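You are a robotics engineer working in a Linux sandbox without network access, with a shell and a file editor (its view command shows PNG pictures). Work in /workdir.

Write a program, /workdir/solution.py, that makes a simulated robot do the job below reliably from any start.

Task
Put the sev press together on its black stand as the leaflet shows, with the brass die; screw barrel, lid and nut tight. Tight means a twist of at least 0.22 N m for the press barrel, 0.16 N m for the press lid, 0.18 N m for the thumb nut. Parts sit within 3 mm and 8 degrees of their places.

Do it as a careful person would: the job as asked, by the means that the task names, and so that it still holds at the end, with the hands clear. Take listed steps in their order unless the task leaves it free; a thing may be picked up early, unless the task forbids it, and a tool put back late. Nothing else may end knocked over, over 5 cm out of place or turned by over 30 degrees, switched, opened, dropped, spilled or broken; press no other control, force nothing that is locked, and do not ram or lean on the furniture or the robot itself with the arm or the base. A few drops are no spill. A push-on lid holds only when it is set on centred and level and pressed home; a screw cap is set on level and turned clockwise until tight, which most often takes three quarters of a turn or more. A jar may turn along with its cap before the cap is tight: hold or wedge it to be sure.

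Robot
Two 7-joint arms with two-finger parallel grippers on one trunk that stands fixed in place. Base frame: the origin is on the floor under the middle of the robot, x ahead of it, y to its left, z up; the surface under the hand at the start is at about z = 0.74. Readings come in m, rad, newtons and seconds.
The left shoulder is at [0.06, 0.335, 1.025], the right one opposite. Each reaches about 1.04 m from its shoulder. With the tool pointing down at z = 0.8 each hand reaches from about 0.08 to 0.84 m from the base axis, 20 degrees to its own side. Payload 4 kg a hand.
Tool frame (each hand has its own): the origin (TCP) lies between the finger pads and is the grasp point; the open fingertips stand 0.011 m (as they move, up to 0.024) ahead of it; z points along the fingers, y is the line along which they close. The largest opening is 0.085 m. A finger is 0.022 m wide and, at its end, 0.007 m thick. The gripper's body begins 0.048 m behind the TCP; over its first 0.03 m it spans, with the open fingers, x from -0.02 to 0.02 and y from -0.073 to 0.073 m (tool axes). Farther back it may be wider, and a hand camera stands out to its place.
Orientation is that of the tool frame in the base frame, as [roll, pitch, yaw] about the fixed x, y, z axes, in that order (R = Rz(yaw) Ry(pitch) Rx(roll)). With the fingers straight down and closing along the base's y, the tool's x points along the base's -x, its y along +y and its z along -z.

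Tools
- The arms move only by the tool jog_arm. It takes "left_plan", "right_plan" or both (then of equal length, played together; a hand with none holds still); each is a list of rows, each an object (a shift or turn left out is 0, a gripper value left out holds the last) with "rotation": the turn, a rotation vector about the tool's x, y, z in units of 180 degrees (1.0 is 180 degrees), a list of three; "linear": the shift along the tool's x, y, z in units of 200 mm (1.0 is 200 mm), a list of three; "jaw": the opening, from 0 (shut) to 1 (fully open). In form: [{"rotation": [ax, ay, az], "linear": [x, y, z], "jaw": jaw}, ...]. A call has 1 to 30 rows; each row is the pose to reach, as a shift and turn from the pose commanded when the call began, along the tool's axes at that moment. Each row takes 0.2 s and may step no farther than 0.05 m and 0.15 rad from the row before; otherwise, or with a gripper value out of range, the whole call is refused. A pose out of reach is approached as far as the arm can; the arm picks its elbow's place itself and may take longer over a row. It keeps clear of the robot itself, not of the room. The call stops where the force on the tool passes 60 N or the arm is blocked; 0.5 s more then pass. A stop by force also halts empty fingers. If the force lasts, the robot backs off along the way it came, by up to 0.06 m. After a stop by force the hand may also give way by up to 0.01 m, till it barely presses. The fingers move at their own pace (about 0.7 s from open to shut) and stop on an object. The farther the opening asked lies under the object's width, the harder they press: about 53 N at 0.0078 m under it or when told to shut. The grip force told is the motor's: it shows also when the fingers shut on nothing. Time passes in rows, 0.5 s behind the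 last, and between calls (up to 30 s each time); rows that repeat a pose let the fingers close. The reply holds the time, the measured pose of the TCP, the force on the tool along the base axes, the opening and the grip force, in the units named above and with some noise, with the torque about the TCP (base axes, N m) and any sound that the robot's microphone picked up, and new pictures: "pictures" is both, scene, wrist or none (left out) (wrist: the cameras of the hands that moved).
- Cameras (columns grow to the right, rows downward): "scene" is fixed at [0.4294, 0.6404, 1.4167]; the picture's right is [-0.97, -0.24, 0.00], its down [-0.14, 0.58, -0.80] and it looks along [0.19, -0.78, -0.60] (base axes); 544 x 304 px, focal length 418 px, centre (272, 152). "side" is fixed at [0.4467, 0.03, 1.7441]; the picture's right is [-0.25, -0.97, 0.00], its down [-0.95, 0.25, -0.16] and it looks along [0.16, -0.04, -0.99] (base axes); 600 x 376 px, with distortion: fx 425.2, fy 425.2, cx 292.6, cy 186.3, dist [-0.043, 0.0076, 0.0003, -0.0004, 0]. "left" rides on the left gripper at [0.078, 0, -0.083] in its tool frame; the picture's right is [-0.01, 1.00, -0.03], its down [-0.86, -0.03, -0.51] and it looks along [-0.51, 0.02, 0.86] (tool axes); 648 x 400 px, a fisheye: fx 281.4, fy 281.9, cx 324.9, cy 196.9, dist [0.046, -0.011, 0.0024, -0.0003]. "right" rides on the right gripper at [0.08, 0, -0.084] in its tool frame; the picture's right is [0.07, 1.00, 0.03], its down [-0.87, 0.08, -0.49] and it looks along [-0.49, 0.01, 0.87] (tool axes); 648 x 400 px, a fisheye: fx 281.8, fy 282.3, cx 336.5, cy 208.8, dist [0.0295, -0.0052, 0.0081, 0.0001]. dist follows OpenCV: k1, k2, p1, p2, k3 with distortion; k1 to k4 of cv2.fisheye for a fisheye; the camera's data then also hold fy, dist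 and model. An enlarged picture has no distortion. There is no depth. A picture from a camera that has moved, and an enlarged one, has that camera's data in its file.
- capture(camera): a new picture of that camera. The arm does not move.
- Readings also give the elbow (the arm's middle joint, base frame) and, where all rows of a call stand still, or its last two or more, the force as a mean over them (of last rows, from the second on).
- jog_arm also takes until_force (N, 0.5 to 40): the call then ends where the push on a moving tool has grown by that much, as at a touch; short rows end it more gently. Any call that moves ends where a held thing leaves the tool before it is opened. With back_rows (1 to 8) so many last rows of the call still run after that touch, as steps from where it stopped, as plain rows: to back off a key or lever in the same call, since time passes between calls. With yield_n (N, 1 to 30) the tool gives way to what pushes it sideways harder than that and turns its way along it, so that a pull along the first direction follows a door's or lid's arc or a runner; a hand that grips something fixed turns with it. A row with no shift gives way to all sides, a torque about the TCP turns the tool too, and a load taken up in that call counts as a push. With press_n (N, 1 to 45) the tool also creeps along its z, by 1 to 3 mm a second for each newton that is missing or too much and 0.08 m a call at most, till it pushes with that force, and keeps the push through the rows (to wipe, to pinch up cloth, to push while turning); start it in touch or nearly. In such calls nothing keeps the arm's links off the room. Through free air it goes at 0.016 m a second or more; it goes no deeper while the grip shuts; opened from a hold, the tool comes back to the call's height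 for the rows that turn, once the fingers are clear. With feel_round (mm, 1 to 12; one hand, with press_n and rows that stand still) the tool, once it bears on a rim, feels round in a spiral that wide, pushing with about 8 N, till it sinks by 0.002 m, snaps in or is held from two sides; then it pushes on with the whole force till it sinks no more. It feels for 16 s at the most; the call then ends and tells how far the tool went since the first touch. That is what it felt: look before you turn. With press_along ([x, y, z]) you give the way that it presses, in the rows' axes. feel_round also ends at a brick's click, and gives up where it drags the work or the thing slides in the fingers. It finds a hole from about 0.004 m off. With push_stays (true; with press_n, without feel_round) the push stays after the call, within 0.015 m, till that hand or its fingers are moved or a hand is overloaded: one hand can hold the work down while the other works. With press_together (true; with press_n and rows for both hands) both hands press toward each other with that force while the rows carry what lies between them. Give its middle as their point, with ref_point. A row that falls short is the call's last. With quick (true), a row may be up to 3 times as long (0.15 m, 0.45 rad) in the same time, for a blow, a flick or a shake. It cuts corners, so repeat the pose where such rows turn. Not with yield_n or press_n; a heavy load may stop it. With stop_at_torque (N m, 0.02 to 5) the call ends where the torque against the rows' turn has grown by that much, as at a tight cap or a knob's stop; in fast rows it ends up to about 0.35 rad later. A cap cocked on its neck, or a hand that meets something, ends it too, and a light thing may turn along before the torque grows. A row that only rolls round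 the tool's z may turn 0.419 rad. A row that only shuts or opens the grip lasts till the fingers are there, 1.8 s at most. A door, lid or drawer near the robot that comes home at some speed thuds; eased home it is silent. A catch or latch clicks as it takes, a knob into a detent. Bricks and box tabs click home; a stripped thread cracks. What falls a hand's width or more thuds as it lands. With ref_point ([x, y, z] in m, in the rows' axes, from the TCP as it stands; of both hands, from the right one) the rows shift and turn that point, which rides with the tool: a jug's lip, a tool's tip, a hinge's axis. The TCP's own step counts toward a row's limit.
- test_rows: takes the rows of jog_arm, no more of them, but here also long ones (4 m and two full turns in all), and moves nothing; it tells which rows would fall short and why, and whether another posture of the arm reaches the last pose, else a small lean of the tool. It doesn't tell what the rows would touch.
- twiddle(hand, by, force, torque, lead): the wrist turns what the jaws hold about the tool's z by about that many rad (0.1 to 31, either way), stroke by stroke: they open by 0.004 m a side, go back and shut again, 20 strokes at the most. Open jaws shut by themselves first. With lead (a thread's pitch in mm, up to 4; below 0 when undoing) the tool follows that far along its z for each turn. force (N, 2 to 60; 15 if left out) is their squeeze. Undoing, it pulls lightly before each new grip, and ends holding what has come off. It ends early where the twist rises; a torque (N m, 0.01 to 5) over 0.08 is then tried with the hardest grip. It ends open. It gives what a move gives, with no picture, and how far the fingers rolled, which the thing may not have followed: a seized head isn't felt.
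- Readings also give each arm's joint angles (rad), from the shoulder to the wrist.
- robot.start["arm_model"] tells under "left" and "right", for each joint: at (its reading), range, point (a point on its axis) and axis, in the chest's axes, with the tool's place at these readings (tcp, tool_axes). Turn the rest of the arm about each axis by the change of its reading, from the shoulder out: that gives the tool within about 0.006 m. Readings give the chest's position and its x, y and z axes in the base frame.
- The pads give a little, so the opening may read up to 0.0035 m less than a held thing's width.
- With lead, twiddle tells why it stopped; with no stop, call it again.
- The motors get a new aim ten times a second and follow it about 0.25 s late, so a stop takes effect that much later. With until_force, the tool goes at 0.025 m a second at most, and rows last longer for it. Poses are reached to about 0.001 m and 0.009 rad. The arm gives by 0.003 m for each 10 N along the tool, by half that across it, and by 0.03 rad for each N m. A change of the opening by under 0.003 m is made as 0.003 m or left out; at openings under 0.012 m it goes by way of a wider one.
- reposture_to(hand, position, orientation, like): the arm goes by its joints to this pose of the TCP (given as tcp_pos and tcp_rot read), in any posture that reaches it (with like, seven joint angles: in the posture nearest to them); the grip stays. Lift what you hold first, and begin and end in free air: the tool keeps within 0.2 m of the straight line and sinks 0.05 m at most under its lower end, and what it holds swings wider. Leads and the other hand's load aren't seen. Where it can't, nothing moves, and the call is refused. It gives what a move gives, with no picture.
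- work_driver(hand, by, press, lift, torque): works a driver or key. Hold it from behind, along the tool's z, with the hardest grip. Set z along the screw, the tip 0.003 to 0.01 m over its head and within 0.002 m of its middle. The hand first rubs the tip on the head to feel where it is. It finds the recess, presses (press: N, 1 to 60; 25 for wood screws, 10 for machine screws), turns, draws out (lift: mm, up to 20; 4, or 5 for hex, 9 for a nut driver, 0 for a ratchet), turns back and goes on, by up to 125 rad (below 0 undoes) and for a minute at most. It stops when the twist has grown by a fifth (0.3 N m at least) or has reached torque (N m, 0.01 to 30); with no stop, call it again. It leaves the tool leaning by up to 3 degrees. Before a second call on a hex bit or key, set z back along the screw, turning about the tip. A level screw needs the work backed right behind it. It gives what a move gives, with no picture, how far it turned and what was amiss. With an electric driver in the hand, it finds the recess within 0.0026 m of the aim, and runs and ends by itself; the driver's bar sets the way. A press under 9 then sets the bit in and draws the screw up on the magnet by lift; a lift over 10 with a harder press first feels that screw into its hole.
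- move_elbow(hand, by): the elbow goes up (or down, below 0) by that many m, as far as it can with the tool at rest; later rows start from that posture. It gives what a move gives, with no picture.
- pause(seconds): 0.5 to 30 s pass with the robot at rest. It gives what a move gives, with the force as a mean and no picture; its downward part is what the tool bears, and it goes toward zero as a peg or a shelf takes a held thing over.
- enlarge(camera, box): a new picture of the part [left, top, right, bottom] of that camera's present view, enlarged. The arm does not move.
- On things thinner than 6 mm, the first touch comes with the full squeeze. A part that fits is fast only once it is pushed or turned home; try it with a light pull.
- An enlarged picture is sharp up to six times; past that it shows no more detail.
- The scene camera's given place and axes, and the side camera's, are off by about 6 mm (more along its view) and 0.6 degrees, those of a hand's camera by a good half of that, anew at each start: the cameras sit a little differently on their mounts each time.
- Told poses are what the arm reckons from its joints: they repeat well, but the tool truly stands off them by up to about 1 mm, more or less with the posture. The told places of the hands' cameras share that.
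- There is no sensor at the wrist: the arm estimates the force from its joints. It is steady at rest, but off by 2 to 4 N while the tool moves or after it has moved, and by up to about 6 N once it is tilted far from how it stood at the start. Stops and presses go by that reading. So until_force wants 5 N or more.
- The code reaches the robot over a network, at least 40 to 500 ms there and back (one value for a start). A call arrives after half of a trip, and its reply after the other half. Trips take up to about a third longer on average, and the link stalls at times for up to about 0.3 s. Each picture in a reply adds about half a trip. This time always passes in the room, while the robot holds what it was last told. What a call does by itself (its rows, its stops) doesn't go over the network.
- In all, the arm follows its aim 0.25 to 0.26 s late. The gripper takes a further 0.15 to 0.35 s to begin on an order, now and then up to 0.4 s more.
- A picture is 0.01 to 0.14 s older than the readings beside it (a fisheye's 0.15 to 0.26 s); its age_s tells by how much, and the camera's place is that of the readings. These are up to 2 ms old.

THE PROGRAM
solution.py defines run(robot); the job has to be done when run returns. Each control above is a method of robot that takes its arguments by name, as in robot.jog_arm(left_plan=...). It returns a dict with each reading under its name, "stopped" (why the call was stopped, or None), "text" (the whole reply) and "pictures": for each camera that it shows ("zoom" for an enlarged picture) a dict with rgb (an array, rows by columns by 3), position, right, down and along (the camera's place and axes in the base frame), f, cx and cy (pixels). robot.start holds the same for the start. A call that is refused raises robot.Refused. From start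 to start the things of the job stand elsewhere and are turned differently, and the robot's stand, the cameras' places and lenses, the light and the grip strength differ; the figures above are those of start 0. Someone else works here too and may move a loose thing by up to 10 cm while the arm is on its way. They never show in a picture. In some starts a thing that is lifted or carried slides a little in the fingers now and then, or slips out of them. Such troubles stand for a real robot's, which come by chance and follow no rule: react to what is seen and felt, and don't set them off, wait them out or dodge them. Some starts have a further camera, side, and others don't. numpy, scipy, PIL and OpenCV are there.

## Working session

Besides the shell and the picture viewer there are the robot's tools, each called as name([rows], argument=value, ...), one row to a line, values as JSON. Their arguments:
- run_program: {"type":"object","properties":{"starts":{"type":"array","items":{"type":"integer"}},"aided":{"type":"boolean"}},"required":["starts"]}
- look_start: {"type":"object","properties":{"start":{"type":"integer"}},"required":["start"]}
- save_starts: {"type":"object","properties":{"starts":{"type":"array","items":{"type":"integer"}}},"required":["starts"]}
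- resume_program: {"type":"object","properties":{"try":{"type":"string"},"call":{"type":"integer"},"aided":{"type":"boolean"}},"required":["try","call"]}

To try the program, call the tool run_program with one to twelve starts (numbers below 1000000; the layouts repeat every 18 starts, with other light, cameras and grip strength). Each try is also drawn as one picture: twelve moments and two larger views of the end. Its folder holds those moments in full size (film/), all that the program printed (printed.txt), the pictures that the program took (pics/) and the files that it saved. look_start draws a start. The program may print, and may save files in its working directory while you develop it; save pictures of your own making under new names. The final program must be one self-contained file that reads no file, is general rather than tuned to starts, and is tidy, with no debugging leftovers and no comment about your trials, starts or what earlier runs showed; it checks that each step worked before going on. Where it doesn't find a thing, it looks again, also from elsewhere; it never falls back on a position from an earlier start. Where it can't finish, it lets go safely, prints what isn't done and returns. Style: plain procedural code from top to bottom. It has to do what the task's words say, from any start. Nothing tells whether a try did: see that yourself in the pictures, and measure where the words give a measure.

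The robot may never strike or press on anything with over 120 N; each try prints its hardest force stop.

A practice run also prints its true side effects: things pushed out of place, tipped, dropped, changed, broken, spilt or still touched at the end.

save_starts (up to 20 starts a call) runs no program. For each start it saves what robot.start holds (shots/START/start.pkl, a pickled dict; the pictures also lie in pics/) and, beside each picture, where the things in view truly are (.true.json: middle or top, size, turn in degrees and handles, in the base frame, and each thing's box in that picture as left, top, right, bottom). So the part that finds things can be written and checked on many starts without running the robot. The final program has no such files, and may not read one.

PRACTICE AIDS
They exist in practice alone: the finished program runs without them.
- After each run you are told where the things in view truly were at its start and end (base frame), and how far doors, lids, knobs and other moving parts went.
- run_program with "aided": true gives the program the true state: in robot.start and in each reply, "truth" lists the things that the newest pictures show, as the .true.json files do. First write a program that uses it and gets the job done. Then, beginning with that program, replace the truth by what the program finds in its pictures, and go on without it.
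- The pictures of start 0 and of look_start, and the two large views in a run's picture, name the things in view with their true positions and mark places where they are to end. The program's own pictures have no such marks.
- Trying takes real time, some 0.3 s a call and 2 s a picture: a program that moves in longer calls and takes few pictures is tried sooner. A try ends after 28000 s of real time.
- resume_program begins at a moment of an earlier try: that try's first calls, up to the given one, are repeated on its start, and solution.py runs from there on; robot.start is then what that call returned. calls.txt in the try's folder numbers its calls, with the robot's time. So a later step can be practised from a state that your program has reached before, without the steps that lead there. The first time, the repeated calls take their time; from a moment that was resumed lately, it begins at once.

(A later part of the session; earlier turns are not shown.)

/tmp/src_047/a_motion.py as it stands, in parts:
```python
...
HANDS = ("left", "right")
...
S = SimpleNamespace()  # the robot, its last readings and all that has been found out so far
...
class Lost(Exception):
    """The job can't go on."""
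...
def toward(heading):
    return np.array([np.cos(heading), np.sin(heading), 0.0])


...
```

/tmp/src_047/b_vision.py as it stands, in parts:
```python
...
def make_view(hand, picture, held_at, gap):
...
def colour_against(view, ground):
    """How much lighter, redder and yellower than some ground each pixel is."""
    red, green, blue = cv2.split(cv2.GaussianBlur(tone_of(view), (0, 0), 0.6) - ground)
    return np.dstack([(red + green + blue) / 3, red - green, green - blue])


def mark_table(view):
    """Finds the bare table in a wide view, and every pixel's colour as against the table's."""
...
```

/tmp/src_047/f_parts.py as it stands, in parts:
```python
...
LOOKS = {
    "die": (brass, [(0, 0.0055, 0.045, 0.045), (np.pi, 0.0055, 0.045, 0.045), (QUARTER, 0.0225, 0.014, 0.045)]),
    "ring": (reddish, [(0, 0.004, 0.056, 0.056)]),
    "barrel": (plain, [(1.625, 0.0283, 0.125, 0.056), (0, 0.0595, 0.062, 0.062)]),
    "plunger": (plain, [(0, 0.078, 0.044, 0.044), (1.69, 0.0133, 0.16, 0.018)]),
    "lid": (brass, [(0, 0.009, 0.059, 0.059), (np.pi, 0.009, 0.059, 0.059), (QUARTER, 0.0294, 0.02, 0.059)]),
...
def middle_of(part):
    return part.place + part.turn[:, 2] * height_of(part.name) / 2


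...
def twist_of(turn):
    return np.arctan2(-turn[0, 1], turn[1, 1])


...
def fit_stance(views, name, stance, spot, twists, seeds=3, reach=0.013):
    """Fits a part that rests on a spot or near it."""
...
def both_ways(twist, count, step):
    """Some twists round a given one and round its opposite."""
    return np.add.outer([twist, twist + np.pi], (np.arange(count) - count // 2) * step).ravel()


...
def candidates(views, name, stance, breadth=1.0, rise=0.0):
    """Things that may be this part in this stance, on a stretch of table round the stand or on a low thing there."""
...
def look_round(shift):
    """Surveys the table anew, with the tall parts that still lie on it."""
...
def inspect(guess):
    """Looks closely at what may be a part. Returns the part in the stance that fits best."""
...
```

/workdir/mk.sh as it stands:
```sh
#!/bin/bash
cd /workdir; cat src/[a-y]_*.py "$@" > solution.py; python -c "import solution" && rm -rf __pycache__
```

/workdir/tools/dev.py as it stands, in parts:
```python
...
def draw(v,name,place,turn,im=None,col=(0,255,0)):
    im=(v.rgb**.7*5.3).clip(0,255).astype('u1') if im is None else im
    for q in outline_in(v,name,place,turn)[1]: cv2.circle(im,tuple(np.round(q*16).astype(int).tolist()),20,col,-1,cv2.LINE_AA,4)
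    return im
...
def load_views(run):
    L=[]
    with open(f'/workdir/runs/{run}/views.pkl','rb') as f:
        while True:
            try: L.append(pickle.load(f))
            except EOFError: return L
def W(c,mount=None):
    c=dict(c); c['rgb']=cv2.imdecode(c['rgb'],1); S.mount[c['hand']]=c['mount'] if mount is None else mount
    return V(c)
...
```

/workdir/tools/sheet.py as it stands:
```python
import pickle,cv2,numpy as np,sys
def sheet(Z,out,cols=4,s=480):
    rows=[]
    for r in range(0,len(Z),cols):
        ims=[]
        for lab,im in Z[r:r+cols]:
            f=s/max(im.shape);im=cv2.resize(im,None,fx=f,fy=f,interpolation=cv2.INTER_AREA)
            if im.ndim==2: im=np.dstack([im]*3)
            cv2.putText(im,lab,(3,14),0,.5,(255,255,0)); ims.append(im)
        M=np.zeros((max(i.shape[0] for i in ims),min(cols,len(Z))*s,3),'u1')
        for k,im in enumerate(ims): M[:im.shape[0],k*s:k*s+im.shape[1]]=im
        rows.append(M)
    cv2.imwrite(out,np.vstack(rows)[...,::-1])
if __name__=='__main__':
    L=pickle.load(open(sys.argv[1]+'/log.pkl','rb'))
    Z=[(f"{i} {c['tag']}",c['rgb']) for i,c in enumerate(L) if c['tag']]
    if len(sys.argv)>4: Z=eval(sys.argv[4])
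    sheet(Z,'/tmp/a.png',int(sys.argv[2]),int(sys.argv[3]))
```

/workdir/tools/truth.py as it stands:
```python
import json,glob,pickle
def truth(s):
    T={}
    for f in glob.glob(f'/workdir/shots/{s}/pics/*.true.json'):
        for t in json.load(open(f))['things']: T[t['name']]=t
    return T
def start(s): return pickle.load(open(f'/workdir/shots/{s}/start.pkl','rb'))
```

```bash
cd /workdir && sed -n '60,299p' src/f_parts.py
```

```text
    return outside(GRID - middle_of(part), part.stance[2:], twist_of(part.turn))


def on_rest(part):
    return part.stance == ON_REST


def colour_share(views, part):
    """How much of a part's outline has the colour that it should have."""
    shares = []
    for view in views:
        pixels = outline_in(view, part.name, part.place, part.turn)[1]
        millimetre = view.lens["f"] / np.linalg.norm(part.place - view.eye) / 1000
        rating = cv2.dilate(LOOKS[part.name][0](view), disc(max(0.7 * millimetre, 1.5)))
        shares.append(read_at(rating, pixels[None]).mean() if len(pixels) else 0)
    return np.mean(shares)


def leaning_stances(name):
    """The ways a part may lie when it is propped on something."""
    long = height_of(name) > 0.1
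    last = max(QUARTER, *(stance[0] for stance in LOOKS[name][1]))
    for tilt in np.arange(1, 2.2, 0.1) if long else np.arange(0.1, last, 0.22):
        points = (body_points(name) - UP * height_of(name) / 2) @ tilted(tilt).T
        yield (tilt, 0.002 - points[:, 2].min(), *np.ptp(points[:, :2], axis=0))


def floor_under(point):
    return np.r_[point[:2], S.table + 0.008 * (off_plate(point) < 0)]


def fit_stance(views, name, stance, spot, twists, seeds=3, reach=0.013):
    """Fits a part that rests on a spot or near it."""
    turn = tilted(stance[0])
    propped = off_plate(spot) < max(stance[2:]) / 2 or spot[2] > S.table or stance not in LOOKS[name][1]
    askew = 0.06 if propped else 0.003
    slack = [0.004, 0.004, 0.0007 + 0.04 * askew, askew, askew, 0.05]
    part = locate(views, name, spot + UP * stance[1] - turn[:, 2] * height_of(name) / 2, turn, reach, slack,
                  twists if stance[2] != stance[3] else [0], seeds=seeds)
    part.stance, part.floor = stance, spot[2]
    return part


def both_ways(twist, count, step):
    """Some twists round a given one and round its opposite."""
    return np.add.outer([twist, twist + np.pi], (np.arange(count) - count // 2) * step).ravel()


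def rims(views, radius, height):
    """A map of how well a circle shows at some height, in the two views that show it best."""
    x, y = PATCH[..., 0], PATCH[..., 1]
    band = abs(np.hypot(x, y) - radius) < 0.6 * CELL
    circle, maps = band / band.sum() * np.exp(2j * np.arctan2(y, x)), []
    for view in views:
        pixels = fine(project(view, COARSE + UP * (S.table + height)))
        light, red, yellow = cv2.split(read_at(view.colour, pixels))
        edges = sum((along_x + 1j * along_y) ** 2 for along_x, along_y in map(np.gradient, (light, (red + yellow) / 2)))
        edges *= read_at(view.clear, pixels) / (abs(edges) + (4 * view.grain) ** 2)
        match = cv2.filter2D(edges.real, -1, circle.real) + cv2.filter2D(edges.imag, -1, circle.imag)
        maps.append(cv2.dilate(match, None))
    return cv2.GaussianBlur(np.sort(maps, 0)[-2:].mean(0), (0, 0), 0.7)


def blobs(seen, size, twist):
    """A map of how well a patch of some size stands out from what is round it."""
    off = outside(PATCH, size, twist)
    body, surround = off < 0, abs(off - 0.007) < 0.004
    return cv2.filter2D(seen, -1, body / body.sum() - surround / surround.sum())


def candidates(views, name, stance, breadth=1.0, rise=0.0):
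    """Things that may be this part in this stance, on a stretch of table round the stand or on a low thing there."""
    colour, (_, height, *size) = LOOKS[name][0], stance
    taken = (S.heights > 0).astype(np.uint8)
    large = cv2.morphologyEx(taken * (off_plate(GRID) > 0), cv2.MORPH_OPEN, np.ones((85, 85)))
    twists = np.arange(0, np.pi, 0.1) if size[0] != size[1] else [0]
    rating, best_twist = 0, np.zeros(taken.shape)
    if name == "washer":   # bare steel may be just as grey as the table
        rating = rims(views, size[0] / 2, rise + height)
    else:
        seen = from_above(views, colour, rise + (height if height < 0.07 else 0.01)) * (taken > large)
        for twist in twists:
            blob = blobs(seen, size, twist)
            best_twist[blob > rating] = twist
            rating = np.maximum(rating, blob)
    found = []
    count = (4 if len(twists) > 1 else 7) * (2 if colour in (plain, grey) else 1)
    handy = outside(GRID - [S.stand[0] - 0.06, S.stand[1], 0], (0.72, breadth), 0, 0.1) < 0
    for spot in peaks(rating * (handy > cv2.dilate(large, disc(6))), 0.025, count):
        row, column = np.round((spot[:2] - CORNER) / CELL).astype(int)
        near = steepest(views, spot, 4)
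        if near and all(apart(spot, decoy) > 0.012 for decoy in S.decoys[name]):
            part = fit_stance(near, name, stance, floor_under(spot) + UP * rise,
                              both_ways(best_twist[row, column], 5, 0.07), reach=max(0.013, max(size) / 4))
            part.merit = part.score * ramp(colour_share(near, part), 0.4, 0.9)
            found += [part] * int(part.merit > 0.08)
    return sorted(found, key=lambda part: -part.merit)


def blocks_over(floor):
    return [block for block in press_blocks(S.built).values() if block.top > floor - S.table + 0.01]


def blank_blocks(views, blocks):
    for block in blocks:
        patch = block.centre + PATCH[outside(PATCH, *block.shape) < 0.0015]
        for view in views:
            blank(view, np.vstack([patch + UP * max(block.bottom, 0.025), patch + UP * block.top]))
    return views


def look_round(shift):
    """Surveys the table anew, with the tall parts that still lie on it."""
    views = blank_blocks(survey(shift), blocks_over(S.table))
    S.heights = carve(views)
    S.walls = GRID[0, (S.heights == 0).sum(0) > 20, 1][[0, -1]]
    S.lying = {name: part for name in ("barrel", "plunger") if name not in S.built
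               for part in candidates(views, name, LOOKS[name][1][0])[:1]}
    map_room(S.built)
    return views


def hidden_share(point, eye, blocks):
    """How much of what lies round a point is hidden from an eye by some blocks."""
    rays = point + level_shifts(0.015, 0.0075)[:, None] + np.linspace(0.02, 0.8, 50)[:, None] * (eye - point)
    heights, hidden = rays[..., 2] - S.table, np.zeros(len(rays), bool)
    for block in blocks:
        inside = (outside(rays - block.centre, *block.shape) < 0) & (block.bottom < heights) & (heights < block.top)
        hidden |= inside.any(1)
    return hidden.mean()


def look_closely(hand, point, radius, distance, blocks=()):
    """Two enlarged pictures of a point, from above and at a slant, or from lower down where blocks are in the way."""
    views, points = [], hand_points(FULL_GAP)
    steep = [(0, 0, 0.5), (0, 0, 0.3), (0, 0, 0.1)]
    slanted = [(-0.5, 0, 0.7), (-0.4, 0, 0.45), (0, 0.45, 0.5), (0, -0.45, 0.5), (0.2, 0.4, 0.15), (0.2, -0.4, 0.15)]
    low = [viewpoint(hand, point + spin(heading) @ [ahead, 0, height], heading, lean)
           for ahead, height, lean in ((-0.16, 0.24, 0.7), (-0.22, 0.2, 0.9))
           for heading in bearing(hand, point) + np.array([0, 0.5, -0.5, 1, -1, 1.5, -1.5, 2, -2])]
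    for choices in (steep, slanted):
        poses = [viewpoint(hand, point + spin(heading) @ [ahead, aside, 1] * distance, heading, lean)
                 for heading in bearing(hand, point) + SIDE[hand] * np.array([0, 0.7])
                 for ahead, aside, lean in choices] + low
        costs = []
        for rank, pose in enumerate(poses):
            eye = placed(pose, camera_on(hand))
            costs.append(0.05 * rank + min(strain(hand, pose), 6) + min(crowding(clearance(pose, points) - 0.01), 50)
                         + 8 * hidden_share(point, eye, [block for block in blocks if max(block.shape[0]) > 0.02])
                         + 20 * any(np.linalg.norm(eye - view.eye) < 0.25 * distance for view in views))
        best = [poses[rank] for rank in np.argsort(costs)[:12] if costs[rank] < min(costs) + 10]
        in_reach = (pose for pose in best if can_follow(hand, route(hand, pose_of(hand), pose, points)))
        travel(hand, next(in_reach, best[0]), FULL_GAP)
        views.append(close_view(hand, point, radius))
        views[-1].colour, views[-1].bare = colour_against(views[-1], S.table_tone[hand]), 0
    return blank_blocks(views, blocks)


def look_at_spot(spot, radius):
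    """Two close views of a spot where a part may rest."""
    hand = "left" if spot[1] > 0 else "right"
    park(OTHER[hand])
    height = 0.42 if apart(spot, S.stand) < 0.2 and S.built else 0.34
    return look_closely(hand, spot + UP * 0.01, radius, S.table + height - spot[2] - 0.01, blocks_over(spot[2]))


def inspect(guess):
    """Looks closely at what may be a part. Returns the part in the stance that fits best."""
    name, spot, twist = guess.name, np.r_[middle_of(guess)[:2], guess.floor], twist_of(guess.turn)
    views = look_at_spot(spot, max(*guess.stance[2:], height_of(name)) / 2 + 0.025)

    def fitted(stance, twists, seeds):
        fit = fit_stance(views, name, stance, spot, twists, seeds)
        if span_of(name) < 0.05:   # other things have the same outline as the small parts
            fit.score *= ramp(colour_share(views, fit), 0.15, 0.4)
        return fit

    def worth(fit):
        return (fit.score - 0.3) * sum(len(outline_in(view, name, fit.place, fit.turn)[0]) for view in views)

    fits = [fitted(stance, both_ways(twist, 9, 0.03) if stance == guess.stance else ALL_ROUND, 3)
            for stance in LOOKS[name][1]]
    part = max(fits, key=worth)
    if part.stance[0] == QUARTER:   # on its side, a part looks much the same either way round
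        part = max(part, fitted(part.stance, [twist_of(part.turn) + np.pi], 3), key=lambda fit: fit.score)
    if on_rest(part):
        rest = locate(views, "rest", part.place - UP * 0.014, LEVEL, 0.006, LOOSE, HALF_ROUND)
        part.turn, part.score = rest.turn, min(part.score, rest.score + 0.35)
        note("rest", rest.score)
    note("inspect", name, np.array([fit.score for fit in fits]), part.stance[0], middle_of(part), twist_of(part.turn), colour_share(views, part))
    if part.score < PARTS[name].sure + 0.2 * (name == "ring"):   # a propped ring fits fairly well as a flat one
        twists = both_ways(twist, 11, 0.05) if max(guess.stance[2:]) > 0.1 else ALL_ROUND
        propped = max((fitted(stance, twists, 2) for stance in leaning_stances(name)), key=worth)
        note("leaning", propped.score, worth(propped) / worth(part), np.arccos(propped.turn[2, 2]), middle_of(propped))
        if worth(propped) > worth(part) * (1 if part.score < PARTS[name].sure else 1.12):
            return propped
    return part


def on_block(name, block):
    """What looks most like a part that has fallen on a block of the stand or the press."""
    top, offsets = block.centre + UP * block.top, level_shifts(0.08, 0.018)
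    views = look_at_spot(top, max(block.shape[0]) / 2 + 0.025)
    fits = [fit_stance(views, name, stance, top + offset, ALL_ROUND, 1)
            for offset in offsets[outside(offsets, *block.shape) < 0.005]
            for stance in LOOKS[name][1] if stance != ON_REST]
    return max(fits, key=lambda fit: fit.score)


def guesses(name, views, usual, breadth):
    """Things that may be a part, the likeliest first. The wider searches are made only once they are needed."""
    yield from usual[:1]
    others = usual + [part for stance in LOOKS[name][1][1:] for part in candidates(views, name, stance, breadth)]
    others.sort(key=lambda part: -part.merit)
    yield from others[:3]
    flat = next(stance for stance in LOOKS[name][1] if stance != ON_REST)
    raised = [part for rise in (0.011, 0.018) for part in candidates(views, name, flat, breadth, rise)]
    yield from sorted(raised, key=lambda part: -part.merit)[:2]
    for key, block in press_blocks(S.built).items():
        if key in ("front", "back", "bridge", "lid", "handle") and height_of(name) < 0.1:
            yield on_block(name, block)
    yield from others[3:8]


def find(name):
    for shift, breadth in zip(SURVEY_SHIFTS, (1.0, 1.0, 1.3)):
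        views = look_round(shift)
        usual, tried = candidates(views, name, LOOKS[name][1][0], breadth), []
        usual.sort(key=lambda part: name == "nut" and apart(part.place, S.nut) > 0.012)
        for guess in guesses(name, views, usual, breadth):
            note("guess", name, guess.stance[0], middle_of(guess), guess.score)
            if any(np.linalg.norm(middle_of(guess) - middle) < 0.012 for middle in tried):
                continue
            tried.append(middle_of(guess))
            part = inspect(guess)
            fixed = sum(np.linalg.norm(middle_of(part) - place) < 0.035 for place in S.stuck) > 1
            if part.score > PARTS[name].sure and not fixed:
                S.decoys[name] += [middle_of(other) for other in usual if apart(other.place, part.place) > 0.12]
                return part
    raise Lost(f"the {name} is nowhere to be seen")
```

```bash
cd /workdir && cat > /tmp/ov.py <<'EOF'

def tighten(hand,part): raise Lost('dev end')
EOF
./mk.sh exp/log.py /tmp/ov.py; grep -h -E "plan barrel|set down barrel|snatch barrel|inspect barrel" runs/0{3[6-9],4*}_start{110,128,200,3008,218}/log.txt 2>/dev/null | cut -c1-200
```

```text
c147 v73 t401 inspect barrel [0.6917 0.0812] 1.625 [0.8025 0.2665 0.759] -0.0869 0.9999
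c147 v73 t401 plan barrel False left 0.8629 [0.8207 0.2649 0.7657 -0.0869 0.3 0] [0.45 0.1 0.77 -1.71 0.3 0] 0.0264
c159 v75 t419 set down barrel [0.45 0.1 0.79 -1.71 0.3 0]
c178 v85 t490 inspect barrel [0.7109 0.073] 1.625 [0.445 0.1212 0.7591] -1.699 0.9866
c178 v85 t490 plan barrel True left 1.273 [0.44 0.09 0.76 -1.7 -0.8 0] [0.6726 0.0262 0.937 0.7411 0.8275 0] 0.0599
c151 v73 t390 inspect barrel [0.7909 0.0961] 1.625 [0.8036 0.2677 0.7596] -0.0858 0.57
c151 v73 t390 plan barrel False left 0.8644 [0.8217 0.2661 0.7662 -0.0858 0.3 0] [0.45 0.1 0.77 -1.7 0.3 0] 0.0272
c163 v75 t406 set down barrel [0.45 0.1 0.79 -1.7 0.31 0]
c182 v85 t473 inspect barrel [0.4332 0.0995] 1.625 [0.4594 0.1211 0.7605] -1.645 0.7226
c182 v85 t473 plan barrel True left 1.267 [0.46 0.09 0.77 -1.65 -0.8 0] [0.68 0.04 0.94 -1.66 0.82 0] 0.0354
```

run_program(starts=[236,254], aided=true)

```text
start 236: the program ran to its end; ended at 469 s after 210 calls; force stops 0; side effects: none; picture: runs/048_start236/film.png
truly, at the start (base frame, m): fine sev die middle [0.74, -0.181, 0.737], turned 146.0 degrees; sealing ring middle [0.698, 0.182, 0.736], turned -151.0 degrees; press plunger middle [0.551, -0.311, 0.81], turned 2.0 degrees; rubber buffer middle [0.434, -0.136, 0.739], turned 80.0 degrees; press handle middle [0.665, -0.124, 0.741], turned 107.0 degrees; steel washer middle [0.735, -0.295, 0.747], turned -39.0 degrees; press barrel middle [0.803, 0.268, 0.76], turned -5.0 degrees; press lid middle [0.591, -0.117, 0.741], turned -108.0 degrees; thumb nut middle [0.517, -0.001, 0.738], turned 20.0 degrees; star die middle [0.59, 0.172, 0.737], turned -111.0 degrees; ribbon die middle [0.582, 0.311, 0.737], turned -53.0 degrees; wide spacer middle [0.588,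 0.388, 0.744], turned -94.0 degrees; washer rest middle [0.735, -0.295, 0.739], turned -39.0 degrees; narrow spacer middle [0.649, 0.441, 0.738], turned -117.0 degrees
truly, at the end (base frame, m): fine sev die middle [0.678, 0.03, 0.816], turned 176.0 degrees; sealing ring middle [0.678, 0.031, 0.818], turned -130.0 degrees; press plunger middle [0.551, -0.311, 0.81], turned 2.0 degrees; rubber buffer middle [0.434, -0.136, 0.739], turned 80.0 degrees; press handle middle [0.665, -0.124, 0.741], turned 107.0 degrees; steel washer middle [0.735, -0.295, 0.747], turned -39.0 degrees; press barrel middle [0.678, 0.031, 0.869], turned 76.0 degrees; press lid middle [0.591, -0.117, 0.741], turned -108.0 degrees; thumb nut middle [0.517, -0.001, 0.738], turned 20.0 degrees; ribbon die middle [0.582, 0.311, 0.737], turned -53.0 degrees; wide spacer middle [0.588, 0.388, 0.744], turned -94.0 degrees; star die middle [0.59, 0.172, 0.737], turned -111.0 degrees; narrow spacer middle [0.601, 0.49, 0.738], turned -92.0 degrees; narrow spacer middle [0.649, 0.441, 0.738], turned -117.0 degrees; end collar middle [0.549, 0.525, 0.736], turned -115.0 degrees; end collar middle [0.513, 0.583, 0.736], turned -131.0 degrees
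Not done: barrel, plunger, lid, buffer, handle, washer, nut (dev end).

start 254: the program ran to its end; ended at 599 s after 272 calls; force stops 0; side effects: none; picture: runs/048_start254/film.png
truly, at the start (base frame, m): fine sev die middle [0.74, -0.181, 0.737], turned 146.0 degrees; sealing ring middle [0.698, 0.182, 0.736], turned -151.0 degrees; press plunger middle [0.551, -0.311, 0.81], turned 2.0 degrees; rubber buffer middle [0.434, -0.136, 0.739], turned 80.0 degrees; press handle middle [0.665, -0.124, 0.741], turned 107.0 degrees; steel washer middle [0.735, -0.295, 0.747], turned -39.0 degrees; press barrel middle [0.802, 0.268, 0.76], turned -5.0 degrees; press lid middle [0.591, -0.117, 0.741], turned -108.0 degrees; thumb nut middle [0.517, -0.001, 0.738], turned 20.0 degrees; star die middle [0.59, 0.172, 0.737], turned -111.0 degrees; ribbon die middle [0.582, 0.311, 0.737], turned -53.0 degrees; wide spacer middle [0.588, 0.388, 0.744], turned -94.0 degrees; washer rest middle [0.735, -0.295, 0.739], turned -39.0 degrees
truly, at the end (base frame, m): fine sev die middle [0.679, 0.03, 0.816], turned 164.0 degrees; sealing ring middle [0.679, 0.031, 0.818], turned -130.0 degrees; press plunger middle [0.551, -0.311, 0.81], turned 2.0 degrees; rubber buffer middle [0.434, -0.136, 0.739], turned 80.0 degrees; press handle middle [0.665, -0.124, 0.741], turned 107.0 degrees; steel washer middle [0.735, -0.295, 0.747], turned -39.0 degrees; press barrel middle [0.678, 0.031, 0.869], turned -130.0 degrees; press lid middle [0.591, -0.117, 0.741], turned -108.0 degrees; thumb nut middle [0.517, -0.001, 0.738], turned 20.0 degrees; ribbon die middle [0.582, 0.311, 0.737], turned -53.0 degrees; wide spacer middle [0.588, 0.388,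 0.744], turned -94.0 degrees; star die middle [0.59, 0.172, 0.737], turned -111.0 degrees; narrow spacer middle [0.601, 0.49, 0.738], turned -92.0 degrees; narrow spacer middle [0.649, 0.441, 0.738], turned -117.0 degrees; end collar middle [0.549, 0.525, 0.736], turned -115.0 degrees; end collar middle [0.513, 0.583, 0.736], turned -131.0 degrees
the ring is no longer where it was; trying again
Not done: barrel, plunger, lid, buffer, handle, washer, nut (dev end).
```

```bash
cd /workdir && grep -h -E "plan barrel|set down barrel|snatch barrel|inspect barrel|true barrel|leaning" runs/048_*/log.txt | cut -c1-200; python - <<'EOF'
import glob,os
F=sorted(glob.glob('/workdir/runs/047_start236/pics/*.png'),key=lambda f:(int(os.path.basename(f).split('_')[0]),f))
print([os.path.basename(f)[:-4] for f in F if 184<=int(os.path.basename(f).split('_')[0])<=280])
EOF
cat runs/047_start236/pics/203_zoom.json | head -c 600
```

```text
c139 v72 t332    true barrel [0.803, 0.268, 0.76] 93 -5
c142 v73 t335 inspect barrel [0.772 0.1085] 1.625 [0.8033 0.2677 0.7603] -0.0865 0.8605
c142 v73 t335 plan barrel False left 0.8559 [0.8215 0.2661 0.767 -0.0865 0.3 0] [0.45 0.1 0.77 -1.7 0.3 0] 0.0328
c154 v75 t351    true barrel [0.803, 0.268, 0.76] 93 -7
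c155 v75 t351 set down barrel [0.45 0.1 0.79 -1.7 0.31 0]
c171 v84 t408    true barrel [0.453, 0.121, 0.76] 93 -37
c174 v85 t411 inspect barrel [0.8587 0.1052] 1.625 [0.4529 0.1212 0.7599] -1.696 0.997
c174 v85 t411 plan barrel True left 1.273 [0.45 0.09 0.76 -1.7 -0.8 0] [0.68 0.04 0.94 -1.66 0.83 0] 0.0495
c190 v88 t433    true barrel [0.708, 0.071, 0.912] 0 76
c192 v89 t434    true barrel [0.678, 0.031, 0.911] 0 76
c203 v90 t450    true barrel [0.678, 0.031, 0.869] 0 76
c201 v89 t457    true barrel [0.802, 0.268, 0.76] 93 -5
c204 v90 t460 inspect barrel [0.7735 0.0835] 1.625 [0.8017 0.2687 0.7595] -0.0841 0.9841
c204 v90 t460 plan barrel False left 0.8457 [0.8199 0.2672 0.7662 -0.0841 0.3 0] [0.45 0.1 0.77 -1.7 0.3 0] 0.0295
c216 v92 t477    true barrel [0.802, 0.268, 0.76] 93 -8
c217 v92 t477 set down barrel [0.45 0.1 0.79 -1.7 0.3 0]
c233 v101 t538    true barrel [0.453, 0.123, 0.76] 93 -157
c236 v102 t541 inspect barrel [0.6955 0.0815] 1.625 [0.4531 0.1233 0.7597] -1.687 0.9944
c236 v102 t541 plan barrel True left 1.27 [0.45 0.1 0.76 -1.69 -0.8 0] [0.6736 0.0268 0.9367 0.7424 0.8263 0] 0.0559
c249 v104 t559    true barrel [0.452, 0.123, 0.76] 93 -163
c252 v105 t565    true barrel [0.629, 0.022, 0.91] 0 -130
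c254 v106 t567    true barrel [0.678, 0.032, 0.91] 0 -130
c265 v107 t583    true barrel [0.678, 0.031, 0.869] 0 -130
['184_zoom', '194_left', '194_right', '196_left', '196_right', '197_left', '197_right', '198_left', '198_right', '203_zoom', '206_zoom', '223_left', '223_right', '224_left', '224_right', '226_left', '226_right', '227_left', '227_right', '233_zoom', '236_zoom', '239_zoom', '244_zoom', '247_zoom', '250_zoom', '255_zoom', '258_zoom', '277_zoom', '280_zoom']
{"position": [0.465, 0.1224, 1.0696], "right": [-0.4299, -0.9003, -0.0683], "down": [-0.8774, 0.3987, 0.2671], "along": [-0.2132, 0.1747, -0.9613], "f": 1067.2, "cx": 243.7, "cy": 659.8, "age_s": 0.168}
```

```bash
cd /workdir && cat src/b_vision.py; sed -n '120,167p' src/c_shapes.py; sed -n 1,109p src/e_find.py | sed -n '/^def survey/,/^def /p'; sed -n '/^def carve/,/^def /p;/^def from_above/,/^def /p;/^def steepest/,/^def /p;/^def survey/,/^def /p' src/d_room.py; cat runs/047_start236/pics/194_left.json
```

```text
# ---------------------------------------------------------------- pictures

TONE_STEP = 0.00005   # gradients are kept as whole numbers of such steps, to save memory


def mounted(view, mount):
    """The place and axes of a view's camera, with a shift and turn on its bracket."""
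    turn = view.tool[1]
    twist = turn @ Rotation.from_rotvec(mount[3:]).as_matrix() @ turn.T
    return view.told_eye + turn @ mount[:3], twist @ view.told_axes


def tone_of(view):
    return np.log(view.rgb.astype(np.float32) + 12)


def make_view(hand, picture, held_at, gap):
    view = SimpleNamespace(hand=hand, lens=picture, rgb=np.asarray(picture["rgb"]), tool=held_at)
    view.told_eye = np.array(picture["position"], float)
    view.told_axes = np.column_stack([picture[key] for key in ("right", "down", "along")])
    view.eye, view.axes = mounted(view, S.mount[hand])
    smooth = cv2.GaussianBlur(tone_of(view), (0, 0), 0.7 if "model" in picture else 1.2)
    du, dv = cv2.Sobel(smooth, -1, 1, 0) / 8, cv2.Sobel(smooth, -1, 0, 1) / 8
    view.du, view.dv = (np.round(change / TONE_STEP).astype(np.int16) for change in (du, dv))
    uu, vv, uv = (du ** 2).sum(2), (dv ** 2).sum(2), (du * dv).sum(2)
    view.slope = np.sqrt(uu + vv)
    view.grain = max(float(np.percentile(view.slope, 25)), 0.002)
    view.edges = {0: np.dstack([uu - vv, 2 * uv]) / (uu + vv + (5 * view.grain) ** 2)[..., None]}
    view.clear = np.ones_like(view.slope)
    for box in finger_boxes(gap):
        blank(view, held_at[0] + box_points(-box[0], *box, 0.02) @ held_at[1].T)
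    return view


def blank(view, corners):
    """Marks what a convex thing covers in a view as hidden."""
    cv2.fillConvexPoly(view.clear, cv2.convexHull(np.clip(project(view, corners), -9000, 9000).astype(np.int32)), 0)


def project(view, points, camera=None):
    eye, turn = camera or (view.eye, view.axes)
    lens = view.lens
    local = (points - eye) @ turn
    if lens.get("model") == "fisheye":
        off = np.hypot(local[..., 0], local[..., 1]) + 1e-12
        angle = np.arctan2(off, local[..., 2])
        scale = angle * np.polyval([*lens["dist"][::-1], 1], angle ** 2) / off
    else:
        scale = 1 / np.maximum(local[..., 2], 1e-4)
    focal = np.array([lens["f"], lens.get("fy", lens["f"])])
    return local[..., :2] * scale[..., None] * focal + [lens["cx"] - 0.5, lens["cy"] - 0.5]


def read_at(image, pixels, outside=0.0):
    """An image's values at a two-dimensional array of pixel places."""
    return cv2.remap(image, pixels.astype(np.float32), None, cv2.INTER_LINEAR,
                     borderMode=cv2.BORDER_CONSTANT, borderValue=(outside,) * 4)


def disc(radius):
    span = np.arange(-int(radius), int(radius) + 1)
    return (np.hypot(*np.meshgrid(span, span)) <= radius).astype(np.uint8)


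def colour_against(view, ground):
    """How much lighter, redder and yellower than some ground each pixel is."""
    red, green, blue = cv2.split(cv2.GaussianBlur(tone_of(view), (0, 0), 0.6) - ground)
    return np.dstack([(red + green + blue) / 3, red - green, green - blue])


def mark_table(view):
    """Finds the bare table in a wide view, and every pixel's colour as against the table's."""
    calm = (cv2.GaussianBlur(view.slope, (0, 0), 0.8) < 2.5 * view.grain + 0.012).astype(np.uint8)
    calm[view.rgb.max(2) < 25] = 0
    count, labels = cv2.connectedComponents(cv2.erode(calm, disc(3)), connectivity=4)
    height, width = calm.shape
    middle = np.bincount(labels[:height * 3 // 4, width // 4:width * 3 // 4].ravel(), minlength=count)
    core = (labels == 1 + middle[1:].argmax()).astype(np.uint8)
    tone = tone_of(view)
    small = cv2.resize(np.dstack([tone, np.ones_like(view.slope)]) * core[..., None], None,
                       fx=0.25, fy=0.25, interpolation=cv2.INTER_AREA)
    spread = sum(cv2.GaussianBlur(small, (0, 0), size) * share for size, share in ((2, 1), (6, 0.03), (40, 0.001)))
    ground = cv2.resize(spread[..., :3] / (spread[..., 3:] + 1e-12), (width, height))
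    S.table_tone[view.hand] = np.median(tone[core > 0], 0)
    view.colour, view.bare = colour_against(view, ground), cv2.dilate(core, disc(4.5)).astype(np.float32)


def wide_view(hand, reply):
    S.wide[hand] = make_view(hand, reply["pictures"][hand], tool(hand), gap_of(hand))
    return S.wide[hand]


def close_view(hand, point, radius):
    """An enlarged picture of what lies round a point."""
    wide, (place, turn) = S.wide[hand], tool(hand)
    as_then = wide.tool[0] + wide.tool[1] @ turn.T @ (point - place)
    half = min(radius / np.linalg.norm(as_then - wide.eye) * wide.lens["f"], 190)
    middle = np.clip(project(wide, as_then), half, np.array(wide.rgb.shape[1::-1]) - half)
    reply = call("enlarge", camera=hand, box=[int(value) for value in np.r_[middle - half, middle + half]])
    return make_view(hand, reply["pictures"]["zoom"], tool(hand), gap_of(hand))


def camera_on(hand):
    """Where a hand's camera is, in the tool's frame."""
    wide = S.wide[hand]
    return wide.tool[1].T @ (wide.eye - wide.tool[0])


def viewpoint(hand, eye, heading, lean):
    """The pose that brings a hand's camera to a place, or near it."""
    return within_reach(hand, np.r_[eye - axes(heading, lean) @ camera_on(hand), heading, lean, 0])
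def score_of(views, name, place, turn):
    """How well a thing fits some views. Views from different postures may disagree a little."""
    leeway = level_shifts(0.0015 * (np.linalg.norm(views[0].eye - views[-1].eye) > 0.01), 0.00025)
    shown = np.array([len(outline_in(view, name, place, turn)[0]) for view in views])
    whole = sum(len(outline(name, turn.T @ (view.eye - place))[0]) for view in views)
    scores = [edge_scores(view, name, place, turn, leeway @ view.axes.T).max() for view in views]
    return shown @ scores / max(shown.sum(), whole / 2)


def fit_shape(views, name, place, turn, slack, frame, windows):
    """Fits a thing's place and axes to the edges; slack is how far each shift and turn may well be off."""
    middle = UP * height_of(name) / 2

    def moved(change):
        new_turn = Rotation.from_rotvec(frame @ (change[3:] * slack[3:])).as_matrix() @ turn
        return place + frame @ (change[:3] * slack[:3]) + (turn - new_turn) @ middle, new_turn

    def misfit(change, found):
        new_place, new_turn = moved(change)
        off = np.concatenate([((project(view, new_place + own @ new_turn.T) - pixels) * normals).sum(1) * weights
                              for view, (own, pixels, normals, weights) in zip(views, found)])
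        return np.r_[0.4 * np.sign(off) * np.sqrt(np.log1p(off ** 2)), change]

    change = np.zeros(6)
    for window in windows:
        found = [nearest_edges(view, name, *moved(change), window) for view in views]
        change = least_squares(misfit, change, args=(found,), max_nfev=15).x
    place, turn = moved(change)
    return SimpleNamespace(name=name, place=place, turn=turn, score=score_of(views, name, place, turn))


def locate(views, name, place, turn, reach, slack, twists=(0,), depth=0.0, frame=LEVEL, seeds=4):
    """Searches for a thing along a frame's x and y, round its z, and in depth, and fits it."""
    spacing = np.clip(reach / 10, 0.0004, 0.0018)
    sight = (views[0].eye - place) / np.linalg.norm(views[0].eye - place)
    shifts = np.vstack([level_shifts(reach, spacing) @ frame.T + sight * rise
                        for rise in np.arange(-depth, depth + 1e-6, 0.004)])
    middle = turn[:, 2] * height_of(name) / 2
    tries = [(place + middle - twist @ middle, twist @ turn)
             for twist in Rotation.from_rotvec(np.outer(twists, frame[:, 2])).as_matrix()]
    scores = np.array([sum(edge_scores(view, name, *start, shifts, spacing / 2) for view in views) for start in tries])
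    fits = []
    for _ in range(seeds):
        which, shift = np.unravel_index(scores.argmax(), scores.shape)
        fits.append(fit_shape(views, name, tries[which][0] + shifts[shift], tries[which][1], np.array(slack), frame,
                              (spacing + 0.0008, 0.001, 0.0006)))
        scores[:, np.linalg.norm(np.cross(shifts - shifts[shift], sight), axis=1) < 1.6 * spacing] = -np.inf
    return max(fits, key=lambda fit: fit.score)
def survey(shift):
    """Both hands look down on the table from four places each."""
    for hand in HANDS:
        park(hand)
    views = []
    for x, y in ((0.5, 0.31), (0.69, 0.11), (0.69, 0.3), (0.5, 0.11)):
        ways = {}
        for hand, across in zip(HANDS, (y, y - 0.38)):
            pose = np.array([x + shift[0], S.middle + across + shift[1], S.table + 0.31, 0, 0.4, 0])
            ways[hand] = steps(pose_of(hand), [within_reach(hand, pose)] * 2)
        reply = play(ways, FULL_GAP, pictures="wrist")
        if reply["stopped"]:
            raise Trouble("the arms were stopped while looking: " + reply["stopped"])
        views += [wide_view(hand, reply) for hand in HANDS]
    for view in views:
        mark_table(view)
    return views


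def from_above(views, rate, height):
def carve(views):
    """How high things may be at the most: no bare table shows through them in any view."""
    heights, solid = np.zeros(GRID.shape[:2]), np.ones(GRID.shape[:2], bool)
    for low, high in zip(LEVELS, LEVELS[1:]):
        for view in views:
            solid &= read_at(view.bare * view.clear, fine(project(view, COARSE + UP * (S.table + low)))) < 0.5
        heights[solid] = high
    return heights


def press_blocks(built):
{"position": [0.5358, 0.3374, 1.1439], "right": [0.0607, -0.9969, -0.0503], "down": [-0.9978, -0.0593, -0.0294], "along": [0.0264, 0.0519, -0.9983], "f": 287.1, "cx": 343.4, "cy": 197.2, "fy": 287.5, "dist": [0.0272, -0.0137, 0.0062, -0.0], "model": "fisheye", "age_s": 0.174}
```

```bash
cd /workdir && cat > /tmp/rep.py <<'EOF'
exec(open('/workdir/tools/dev.py').read())
import json
L=load_views('048_start236')
with open('/workdir/runs/048_start236/state.pkl','rb') as f:
    while True:
        n,c,st=pickle.load(f)
        if n=='barrel': break
vars(S).update(st); S.lying={}; S.holds={}; S.missed=[]; S.stuck=[]; S.tried=[]
rel={}
for c in L:
    if c.get('model')=='fisheye':
        A=np.column_stack([c[k] for k in('right','down','along')]); p,R=c['tool']; rel[c['hand']]=(R.T@(c['position']-p),R.T@A)
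def P(n,hand):
    d=json.load(open(f'/workdir/runs/047_start236/pics/{n}.json')); d['rgb']=cv2.imread(f'/workdir/runs/047_start236/pics/{n}.png')[...,::-1].copy()
    A=np.column_stack([d[k] for k in('right','down','along')])
    if 'model' in d: R=A@rel[hand][1].T; p=d['position']-R@rel[hand][0]
    else: R=A@rel[hand][1].T; p=d['position']-R@rel[hand][0]
    v=make_view(hand,d,(p,R),.085)
    if 'model' not in d: v.clear[:]=1
    return v
def survey(shift):
    vs=[P(f'{n}_{h}',h) for n in NS for h in HANDS]
    for v in vs: mark_table(v)
    return vs
def look_at_spot(spot,radius):
    vs=[P(f'{n}_zoom','left') for n in ZS]
    for v in vs: v.colour,v.bare=colour_against(v,S.table_tone['left']),0
    S.zs=vs
    return vs
if __name__=='__main__':
  ims=[]
  for NS,ZZ in (((194,196,197,198),[(203,206)]),((223,224,226,227),[(233,236),(255,258)])):
    views=look_round(0); us=candidates(views,'barrel',LOOKS['barrel'][1][0])
    for g in us[:3]: print('guess',middle_of(g)*1000,twist_of(g.turn),g.score,g.merit)
    for ZS in ZZ:
        p=inspect(us[0]); print(' insp',middle_of(p)*1000,twist_of(p.turn),p.score,p.stance[0])
        ims+=[cv2.resize(draw(v,'barrel',p.place,p.turn),(420,420)) for v in S.zs]
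  cv2.imwrite('/tmp/o.png',np.vstack([np.hstack(ims[0::2]),np.hstack(ims[1::2])])[...,::-1])
EOF
python /tmp/rep.py
```

```text
guess [450.99 120.24 760.5 ] -1.4876495855052605 0.30785457216494694 0.2132029968793858
 insp [447.94 120.2  759.98] -1.7023514587072452 0.8483807305889347 1.6000000000000005
guess [298.27  67.49 760.34] -1.6730597426493117 0.6255557829596922 0.6077498765091452
 insp [296.84  66.85 761.12] -1.6679398939527266 0.7950326721795422 1.625
 insp [296.17  67.28 759.69] -1.6700013934219744 0.8291521884942975 1.625
```

View /tmp/o.png

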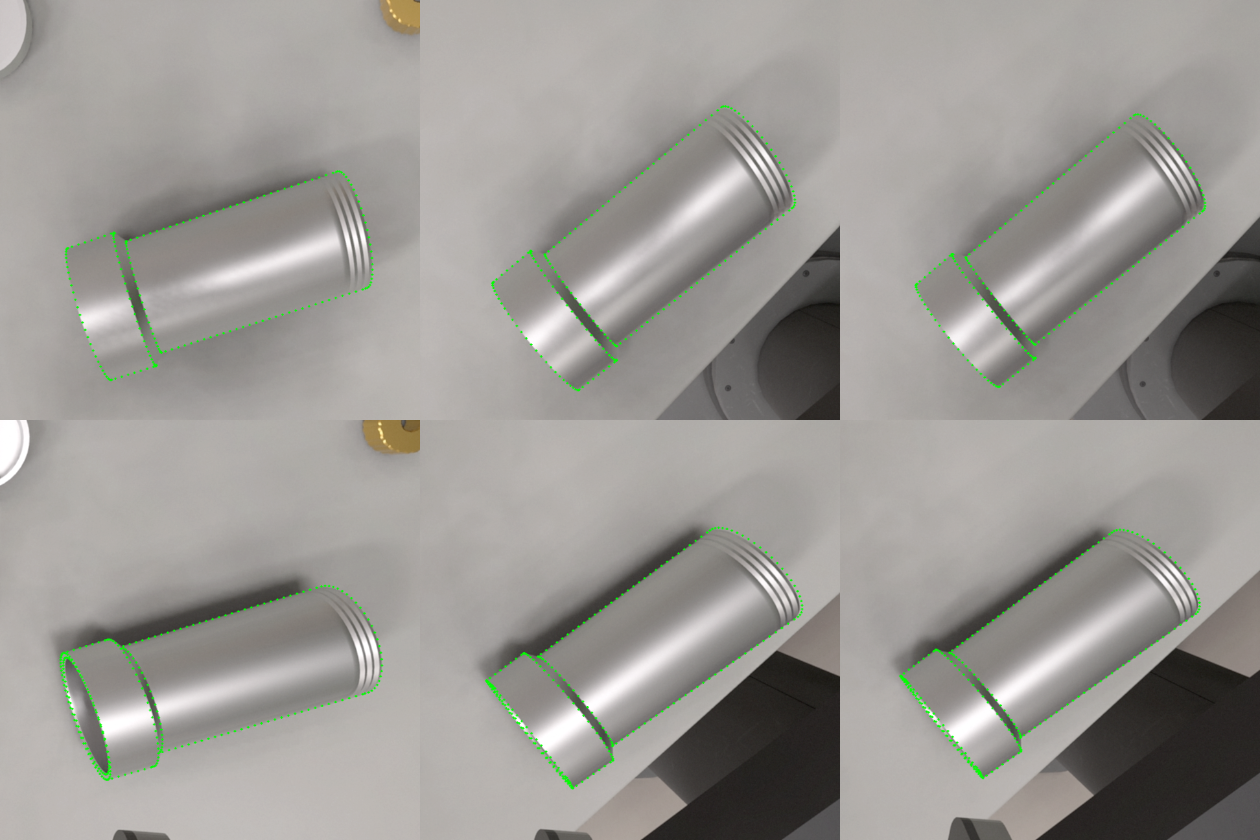

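```bash
cd /workdir && sed -n '160,193p' runs/047_start236/calls.txt | awk '{printf "%s:%.1f%s ", $1,$2,substr($4,1,3)}'; echo; python - <<'EOF'
import glob,re,numpy as np
R={}
for f in sorted(glob.glob('/workdir/runs/0[34]*/log.txt')):
    if int(f.split('/')[-2][:3])<36: continue
    g=None
    for l in open(f):
        w=l.split()
        if len(w)>5 and w[3]=='guess': g=(w[4],np.array(re.findall(r'\[(.*?)\]',l)[0].split(),float),float(w[-1]))
        if len(w)>5 and w[3]=='inspect' and g and g[0]==w[4]:
            a=[np.array(x.split(),float) for x in re.findall(r'\[(.*?)\]',l)]
            R.setdefault(w[4],[]).append((round(np.linalg.norm(a[1]-g[1])*1000),round(g[2],2),round(a[0].max(),2),f.split('/')[-2][1:3]+f.split('/')[-2][9:])); g=None
for n in('barrel','handle','plunger'):
    print(n,len(R[n]),' '.join('%d/%.2f/%.2f/%s'%r for r in R[n] if r[0]>5 or r[2]<.58))
EOF
grep -h -A3 "snatch barrel" runs/0[34]*/log.txt | cut -c1-150 | head -40
```

```text
160:372.2jog 161:373.3jog 162:374.9jog 163:378.7jog 164:380.8jog 165:384.0jog 166:386.8jog 167:389.8jog 168:418.6jog 169:418.8tes 170:421.8jog 171:422.0enl 172:422.3tes 173:424.6jog 174:424.7enl 175:433.5tes 176:433.6tes 177:436.5jog 178:438.6jog 179:442.8jog 180:444.8jog 181:449.3jog 182:449.5tes 183:449.7tes 184:452.5jog 185:455.5jog 186:456.8jog 187:457.8jog 188:459.4jog 189:463.5jog 190:465.5jog 191:468.1jog 192:470.3jog 193:472.7jog 
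barrel 72 5/0.23/0.13/36100 0/0.28/0.27/36100 1/0.59/0.57/36100 7/0.23/0.19/37119 1/0.51/0.56/39120 1/0.43/0.51/39125 4/0.34/0.43/39128 1/0.46/0.51/40125 2/0.65/0.47/43203 5/0.61/0.57/43207 1/0.46/0.57/44215 6/0.63/0.56/44221
handle 101 13/0.40/0.58/36102 13/0.53/0.64/36102 8/0.57/0.52/36107 3/0.53/0.45/36107 11/0.49/0.58/36107 6/0.56/0.52/36107 6/0.51/0.47/36107 5/0.57/0.53/37112 3/0.46/0.46/37112 8/0.37/0.38/37112 13/0.28/0.21/37112 9/0.30/0.63/37112 6/0.55/0.95/37112 2/0.24/0.22/37115 5/0.25/0.20/37115
plunger 103 64/0.17/0.19/36103 0/0.48/0.53/36103 11/0.12/0.12/36103 14/0.12/0.24/36103 7/0.30/0.53/36103 8/0.14/0.18/36104 2/0.38/0.40/36104 13/0.14/0.12/36106 1/0.44/0.47/36106 2/0.43/0.50/36107 65/0.11/0.16/37110 1/0.42/0.42/37110 11/0.31/0.64/37112 4/0.24/0.24/37115 2/0.55/0.57/37115 4/0.24/0.24/37115 10/0.34/0.42/37115 4/0.17/0.25/37115 4/0.18/0.28/37115 2/0.44/0.52/37115 7/0.22/0.21/37118 10/0.17/0.25/37118 65/0.24/0.16/37118 2/0.25/0.21/37118 13/0.21/0.20/37118 3/0.21/0.17/37118 11/0.17/0.16/37118 3/0.19/0.21/37118 5/0.37/0.54/37119 3/0.60/0.52/39121
c247 v101 t564 snatch barrel right 4.63 [0.6296 0.1644 0.7681 0.2162 0.8 0] 0.0608 0.0152
c253 v101 t579   at [-1.73 0.12 5] False
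c254 v101 t581   gap 0.0509 36.2
c256 v101 t585 set down barrel [0.46 -0.2 0.79 -1.68 0.8 0]
--
c370 v147 t761 snatch barrel left 4.091 [0.6416 0.3819 0.7712 0.3838 0 0] 0.0608 0.0017
c370 v147 t761 snatch barrel left 4.442 [0.6405 0.3814 0.7711 0.3838 0.2 0] 0.0608 0.0106
c374 v147 t771   at [-0.2041 -0.8244 -0.0578] False
c375 v147 t773   gap 0.0612 33.8
c377 v147 t777 set down barrel [0.43 0.13 0.79 1.59 0.2 0]
--
c211 v89 t433 snatch barrel left 3.53 [0.7517 0.3427 0.7852 0.563 0 -0.3] 0.0512 0
c211 v89 t433 snatch barrel left 4.522 [0.71 0.31 0.78 -2.58 -0.6 0] 0.0505 0.0298
c219 v89 t448   at [-0.2298 0.5329 -0.5941] False
c220 v89 t450   gap 0.0508 32.2
c222 v89 t455 set down barrel [0.44 0.15 0.8 -1.55 -0.59 0]
```

```bash
cd /workdir && cat > /tmp/conv.py <<'EOF'
exec(open('/workdir/tools/dev.py').read())
import sys
rng=np.random.default_rng(int(sys.argv[2])); R={}
for run in sorted(glob.glob('/workdir/runs/04[48]_*'))[int(sys.argv[1])::2]:
    run=run.split('/')[-1]; L=load_views(run)
    with open(f'/workdir/runs/{run}/state.pkl','rb') as f: vars(S).update(pickle.load(f)[2])
    for l in open(f'/workdir/runs/{run}/log.txt'):
        w=l.split()
        if len(w)>5 and w[3]=='inspect' and w[4] in('barrel','handle'):
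            import re
            name=w[4]; a=[np.array(x.split(),float) for x in re.findall(r'\[(.*?)\]',l)]; tw=float(w[-2]); k=int(w[1][1:])
            if a[0][0]<.5: continue
            vs=[W(c) for c in L[k-1:k+1]]; st=LOOKS[name][1][0]; out=[]
            for dt,dx in((.03,.003),(.1,.01),(.25,.005),(.1,.02)):
                spot=np.r_[a[1][:2],S.table]+toward(rng.uniform(0,7))*dx; t=tw+dt*rng.choice([-1,1]); o=[]
                for tag,twists,reach in(('old',both_ways(t,9,.03),.013),('new',both_ways(t,21,.03),max(st[2:])/5)):
                    t0=time.process_time(); p=fit_stance(vs,name,st,spot,twists,3,reach); R.setdefault(tag,[]).append(time.process_time()-t0); o.append(p.score)
                out.append('%.2f>%.2f'%tuple(o))
            print(run,name,'%.2f |'%a[0][0],*out,flush=True)
print({k:np.mean(v).round(2) for k,v in R.items()})
EOF
(OMP_NUM_THREADS=1 python /tmp/conv.py 0 1 > /tmp/c0.txt 2>&1 & OMP_NUM_THREADS=1 python /tmp/conv.py 1 2 > /tmp/c1.txt 2>&1; wait); cat /tmp/c0.txt /tmp/c1.txt
```

```text
044_start210 barrel 0.64 | 0.64>0.64 0.64>0.64 0.23>0.64 0.25>0.64
044_start210 handle 0.94 | 0.94>0.93 0.95>0.92 0.74>0.96 0.62>0.95
044_start212 barrel 0.65 | 0.65>0.65 0.65>0.65 0.20>0.65 0.21>0.65
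044_start212 handle 0.96 | 0.96>0.96 0.96>0.96 0.73>0.96 0.25>0.96
044_start214 barrel 0.77 | 0.77>0.77 0.77>0.78 0.33>0.77 0.27>0.77
044_start214 handle 0.95 | 0.95>0.95 0.95>0.95 0.70>0.95 0.29>0.95
044_start216 barrel 0.62 | 0.62>0.62 0.62>0.62 0.20>0.62 0.35>0.62
044_start216 handle 0.94 | 0.94>0.95 0.94>0.94 0.69>0.95 0.33>0.94
044_start221 barrel 0.56 | 0.61>0.57 0.50>0.65 0.23>0.63 0.32>0.62
044_start221 handle 0.96 | 0.96>0.96 0.96>0.96 0.68>0.96 0.30>0.96
048_start236 barrel 0.77 | 0.77>0.77 0.77>0.77 0.25>0.77 0.31>0.77
048_start236 barrel 0.86 | 0.86>0.85 0.86>0.85 0.35>0.86 0.30>0.86
{'old': np.float64(0.31), 'new': np.float64(0.79)}
044_start211 barrel 0.70 | 0.70>0.70 0.70>0.70 0.27>0.70 0.34>0.70
044_start211 barrel 0.69 | 0.69>0.69 0.69>0.69 0.25>0.69 0.23>0.69
044_start211 handle 0.93 | 0.93>0.93 0.93>0.93 0.67>0.93 0.57>0.93
044_start213 barrel 0.82 | 0.82>0.82 0.82>0.82 0.30>0.82 0.37>0.82
044_start213 handle 0.94 | 0.94>0.94 0.90>0.94 0.78>0.94 0.27>0.94
044_start215 barrel 0.57 | 0.57>0.57 0.57>0.57 0.22>0.57 0.26>0.57
044_start215 handle 0.92 | 0.92>0.93 0.93>0.92 0.66>0.93 0.25>0.92
044_start217 barrel 0.76 | 0.76>0.76 0.76>0.76 0.29>0.76 0.29>0.76
044_start217 handle 0.82 | 0.82>0.87 0.88>0.78 0.59>0.82 0.44>0.88
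044_start225 barrel 0.77 | 0.77>0.77 0.77>0.77 0.28>0.77 0.37>0.77
044_start225 handle 0.94 | 0.94>0.91 0.94>0.94 0.77>0.94 0.54>0.94
048_start254 barrel 0.77 | 0.77>0.77 0.78>0.78 0.21>0.77 0.42>0.78
048_start254 barrel 0.70 | 0.70>0.70 0.70>0.70 0.25>0.70 0.33>0.70
{'old': np.float64(0.31), 'new': np.float64(0.8)}
```

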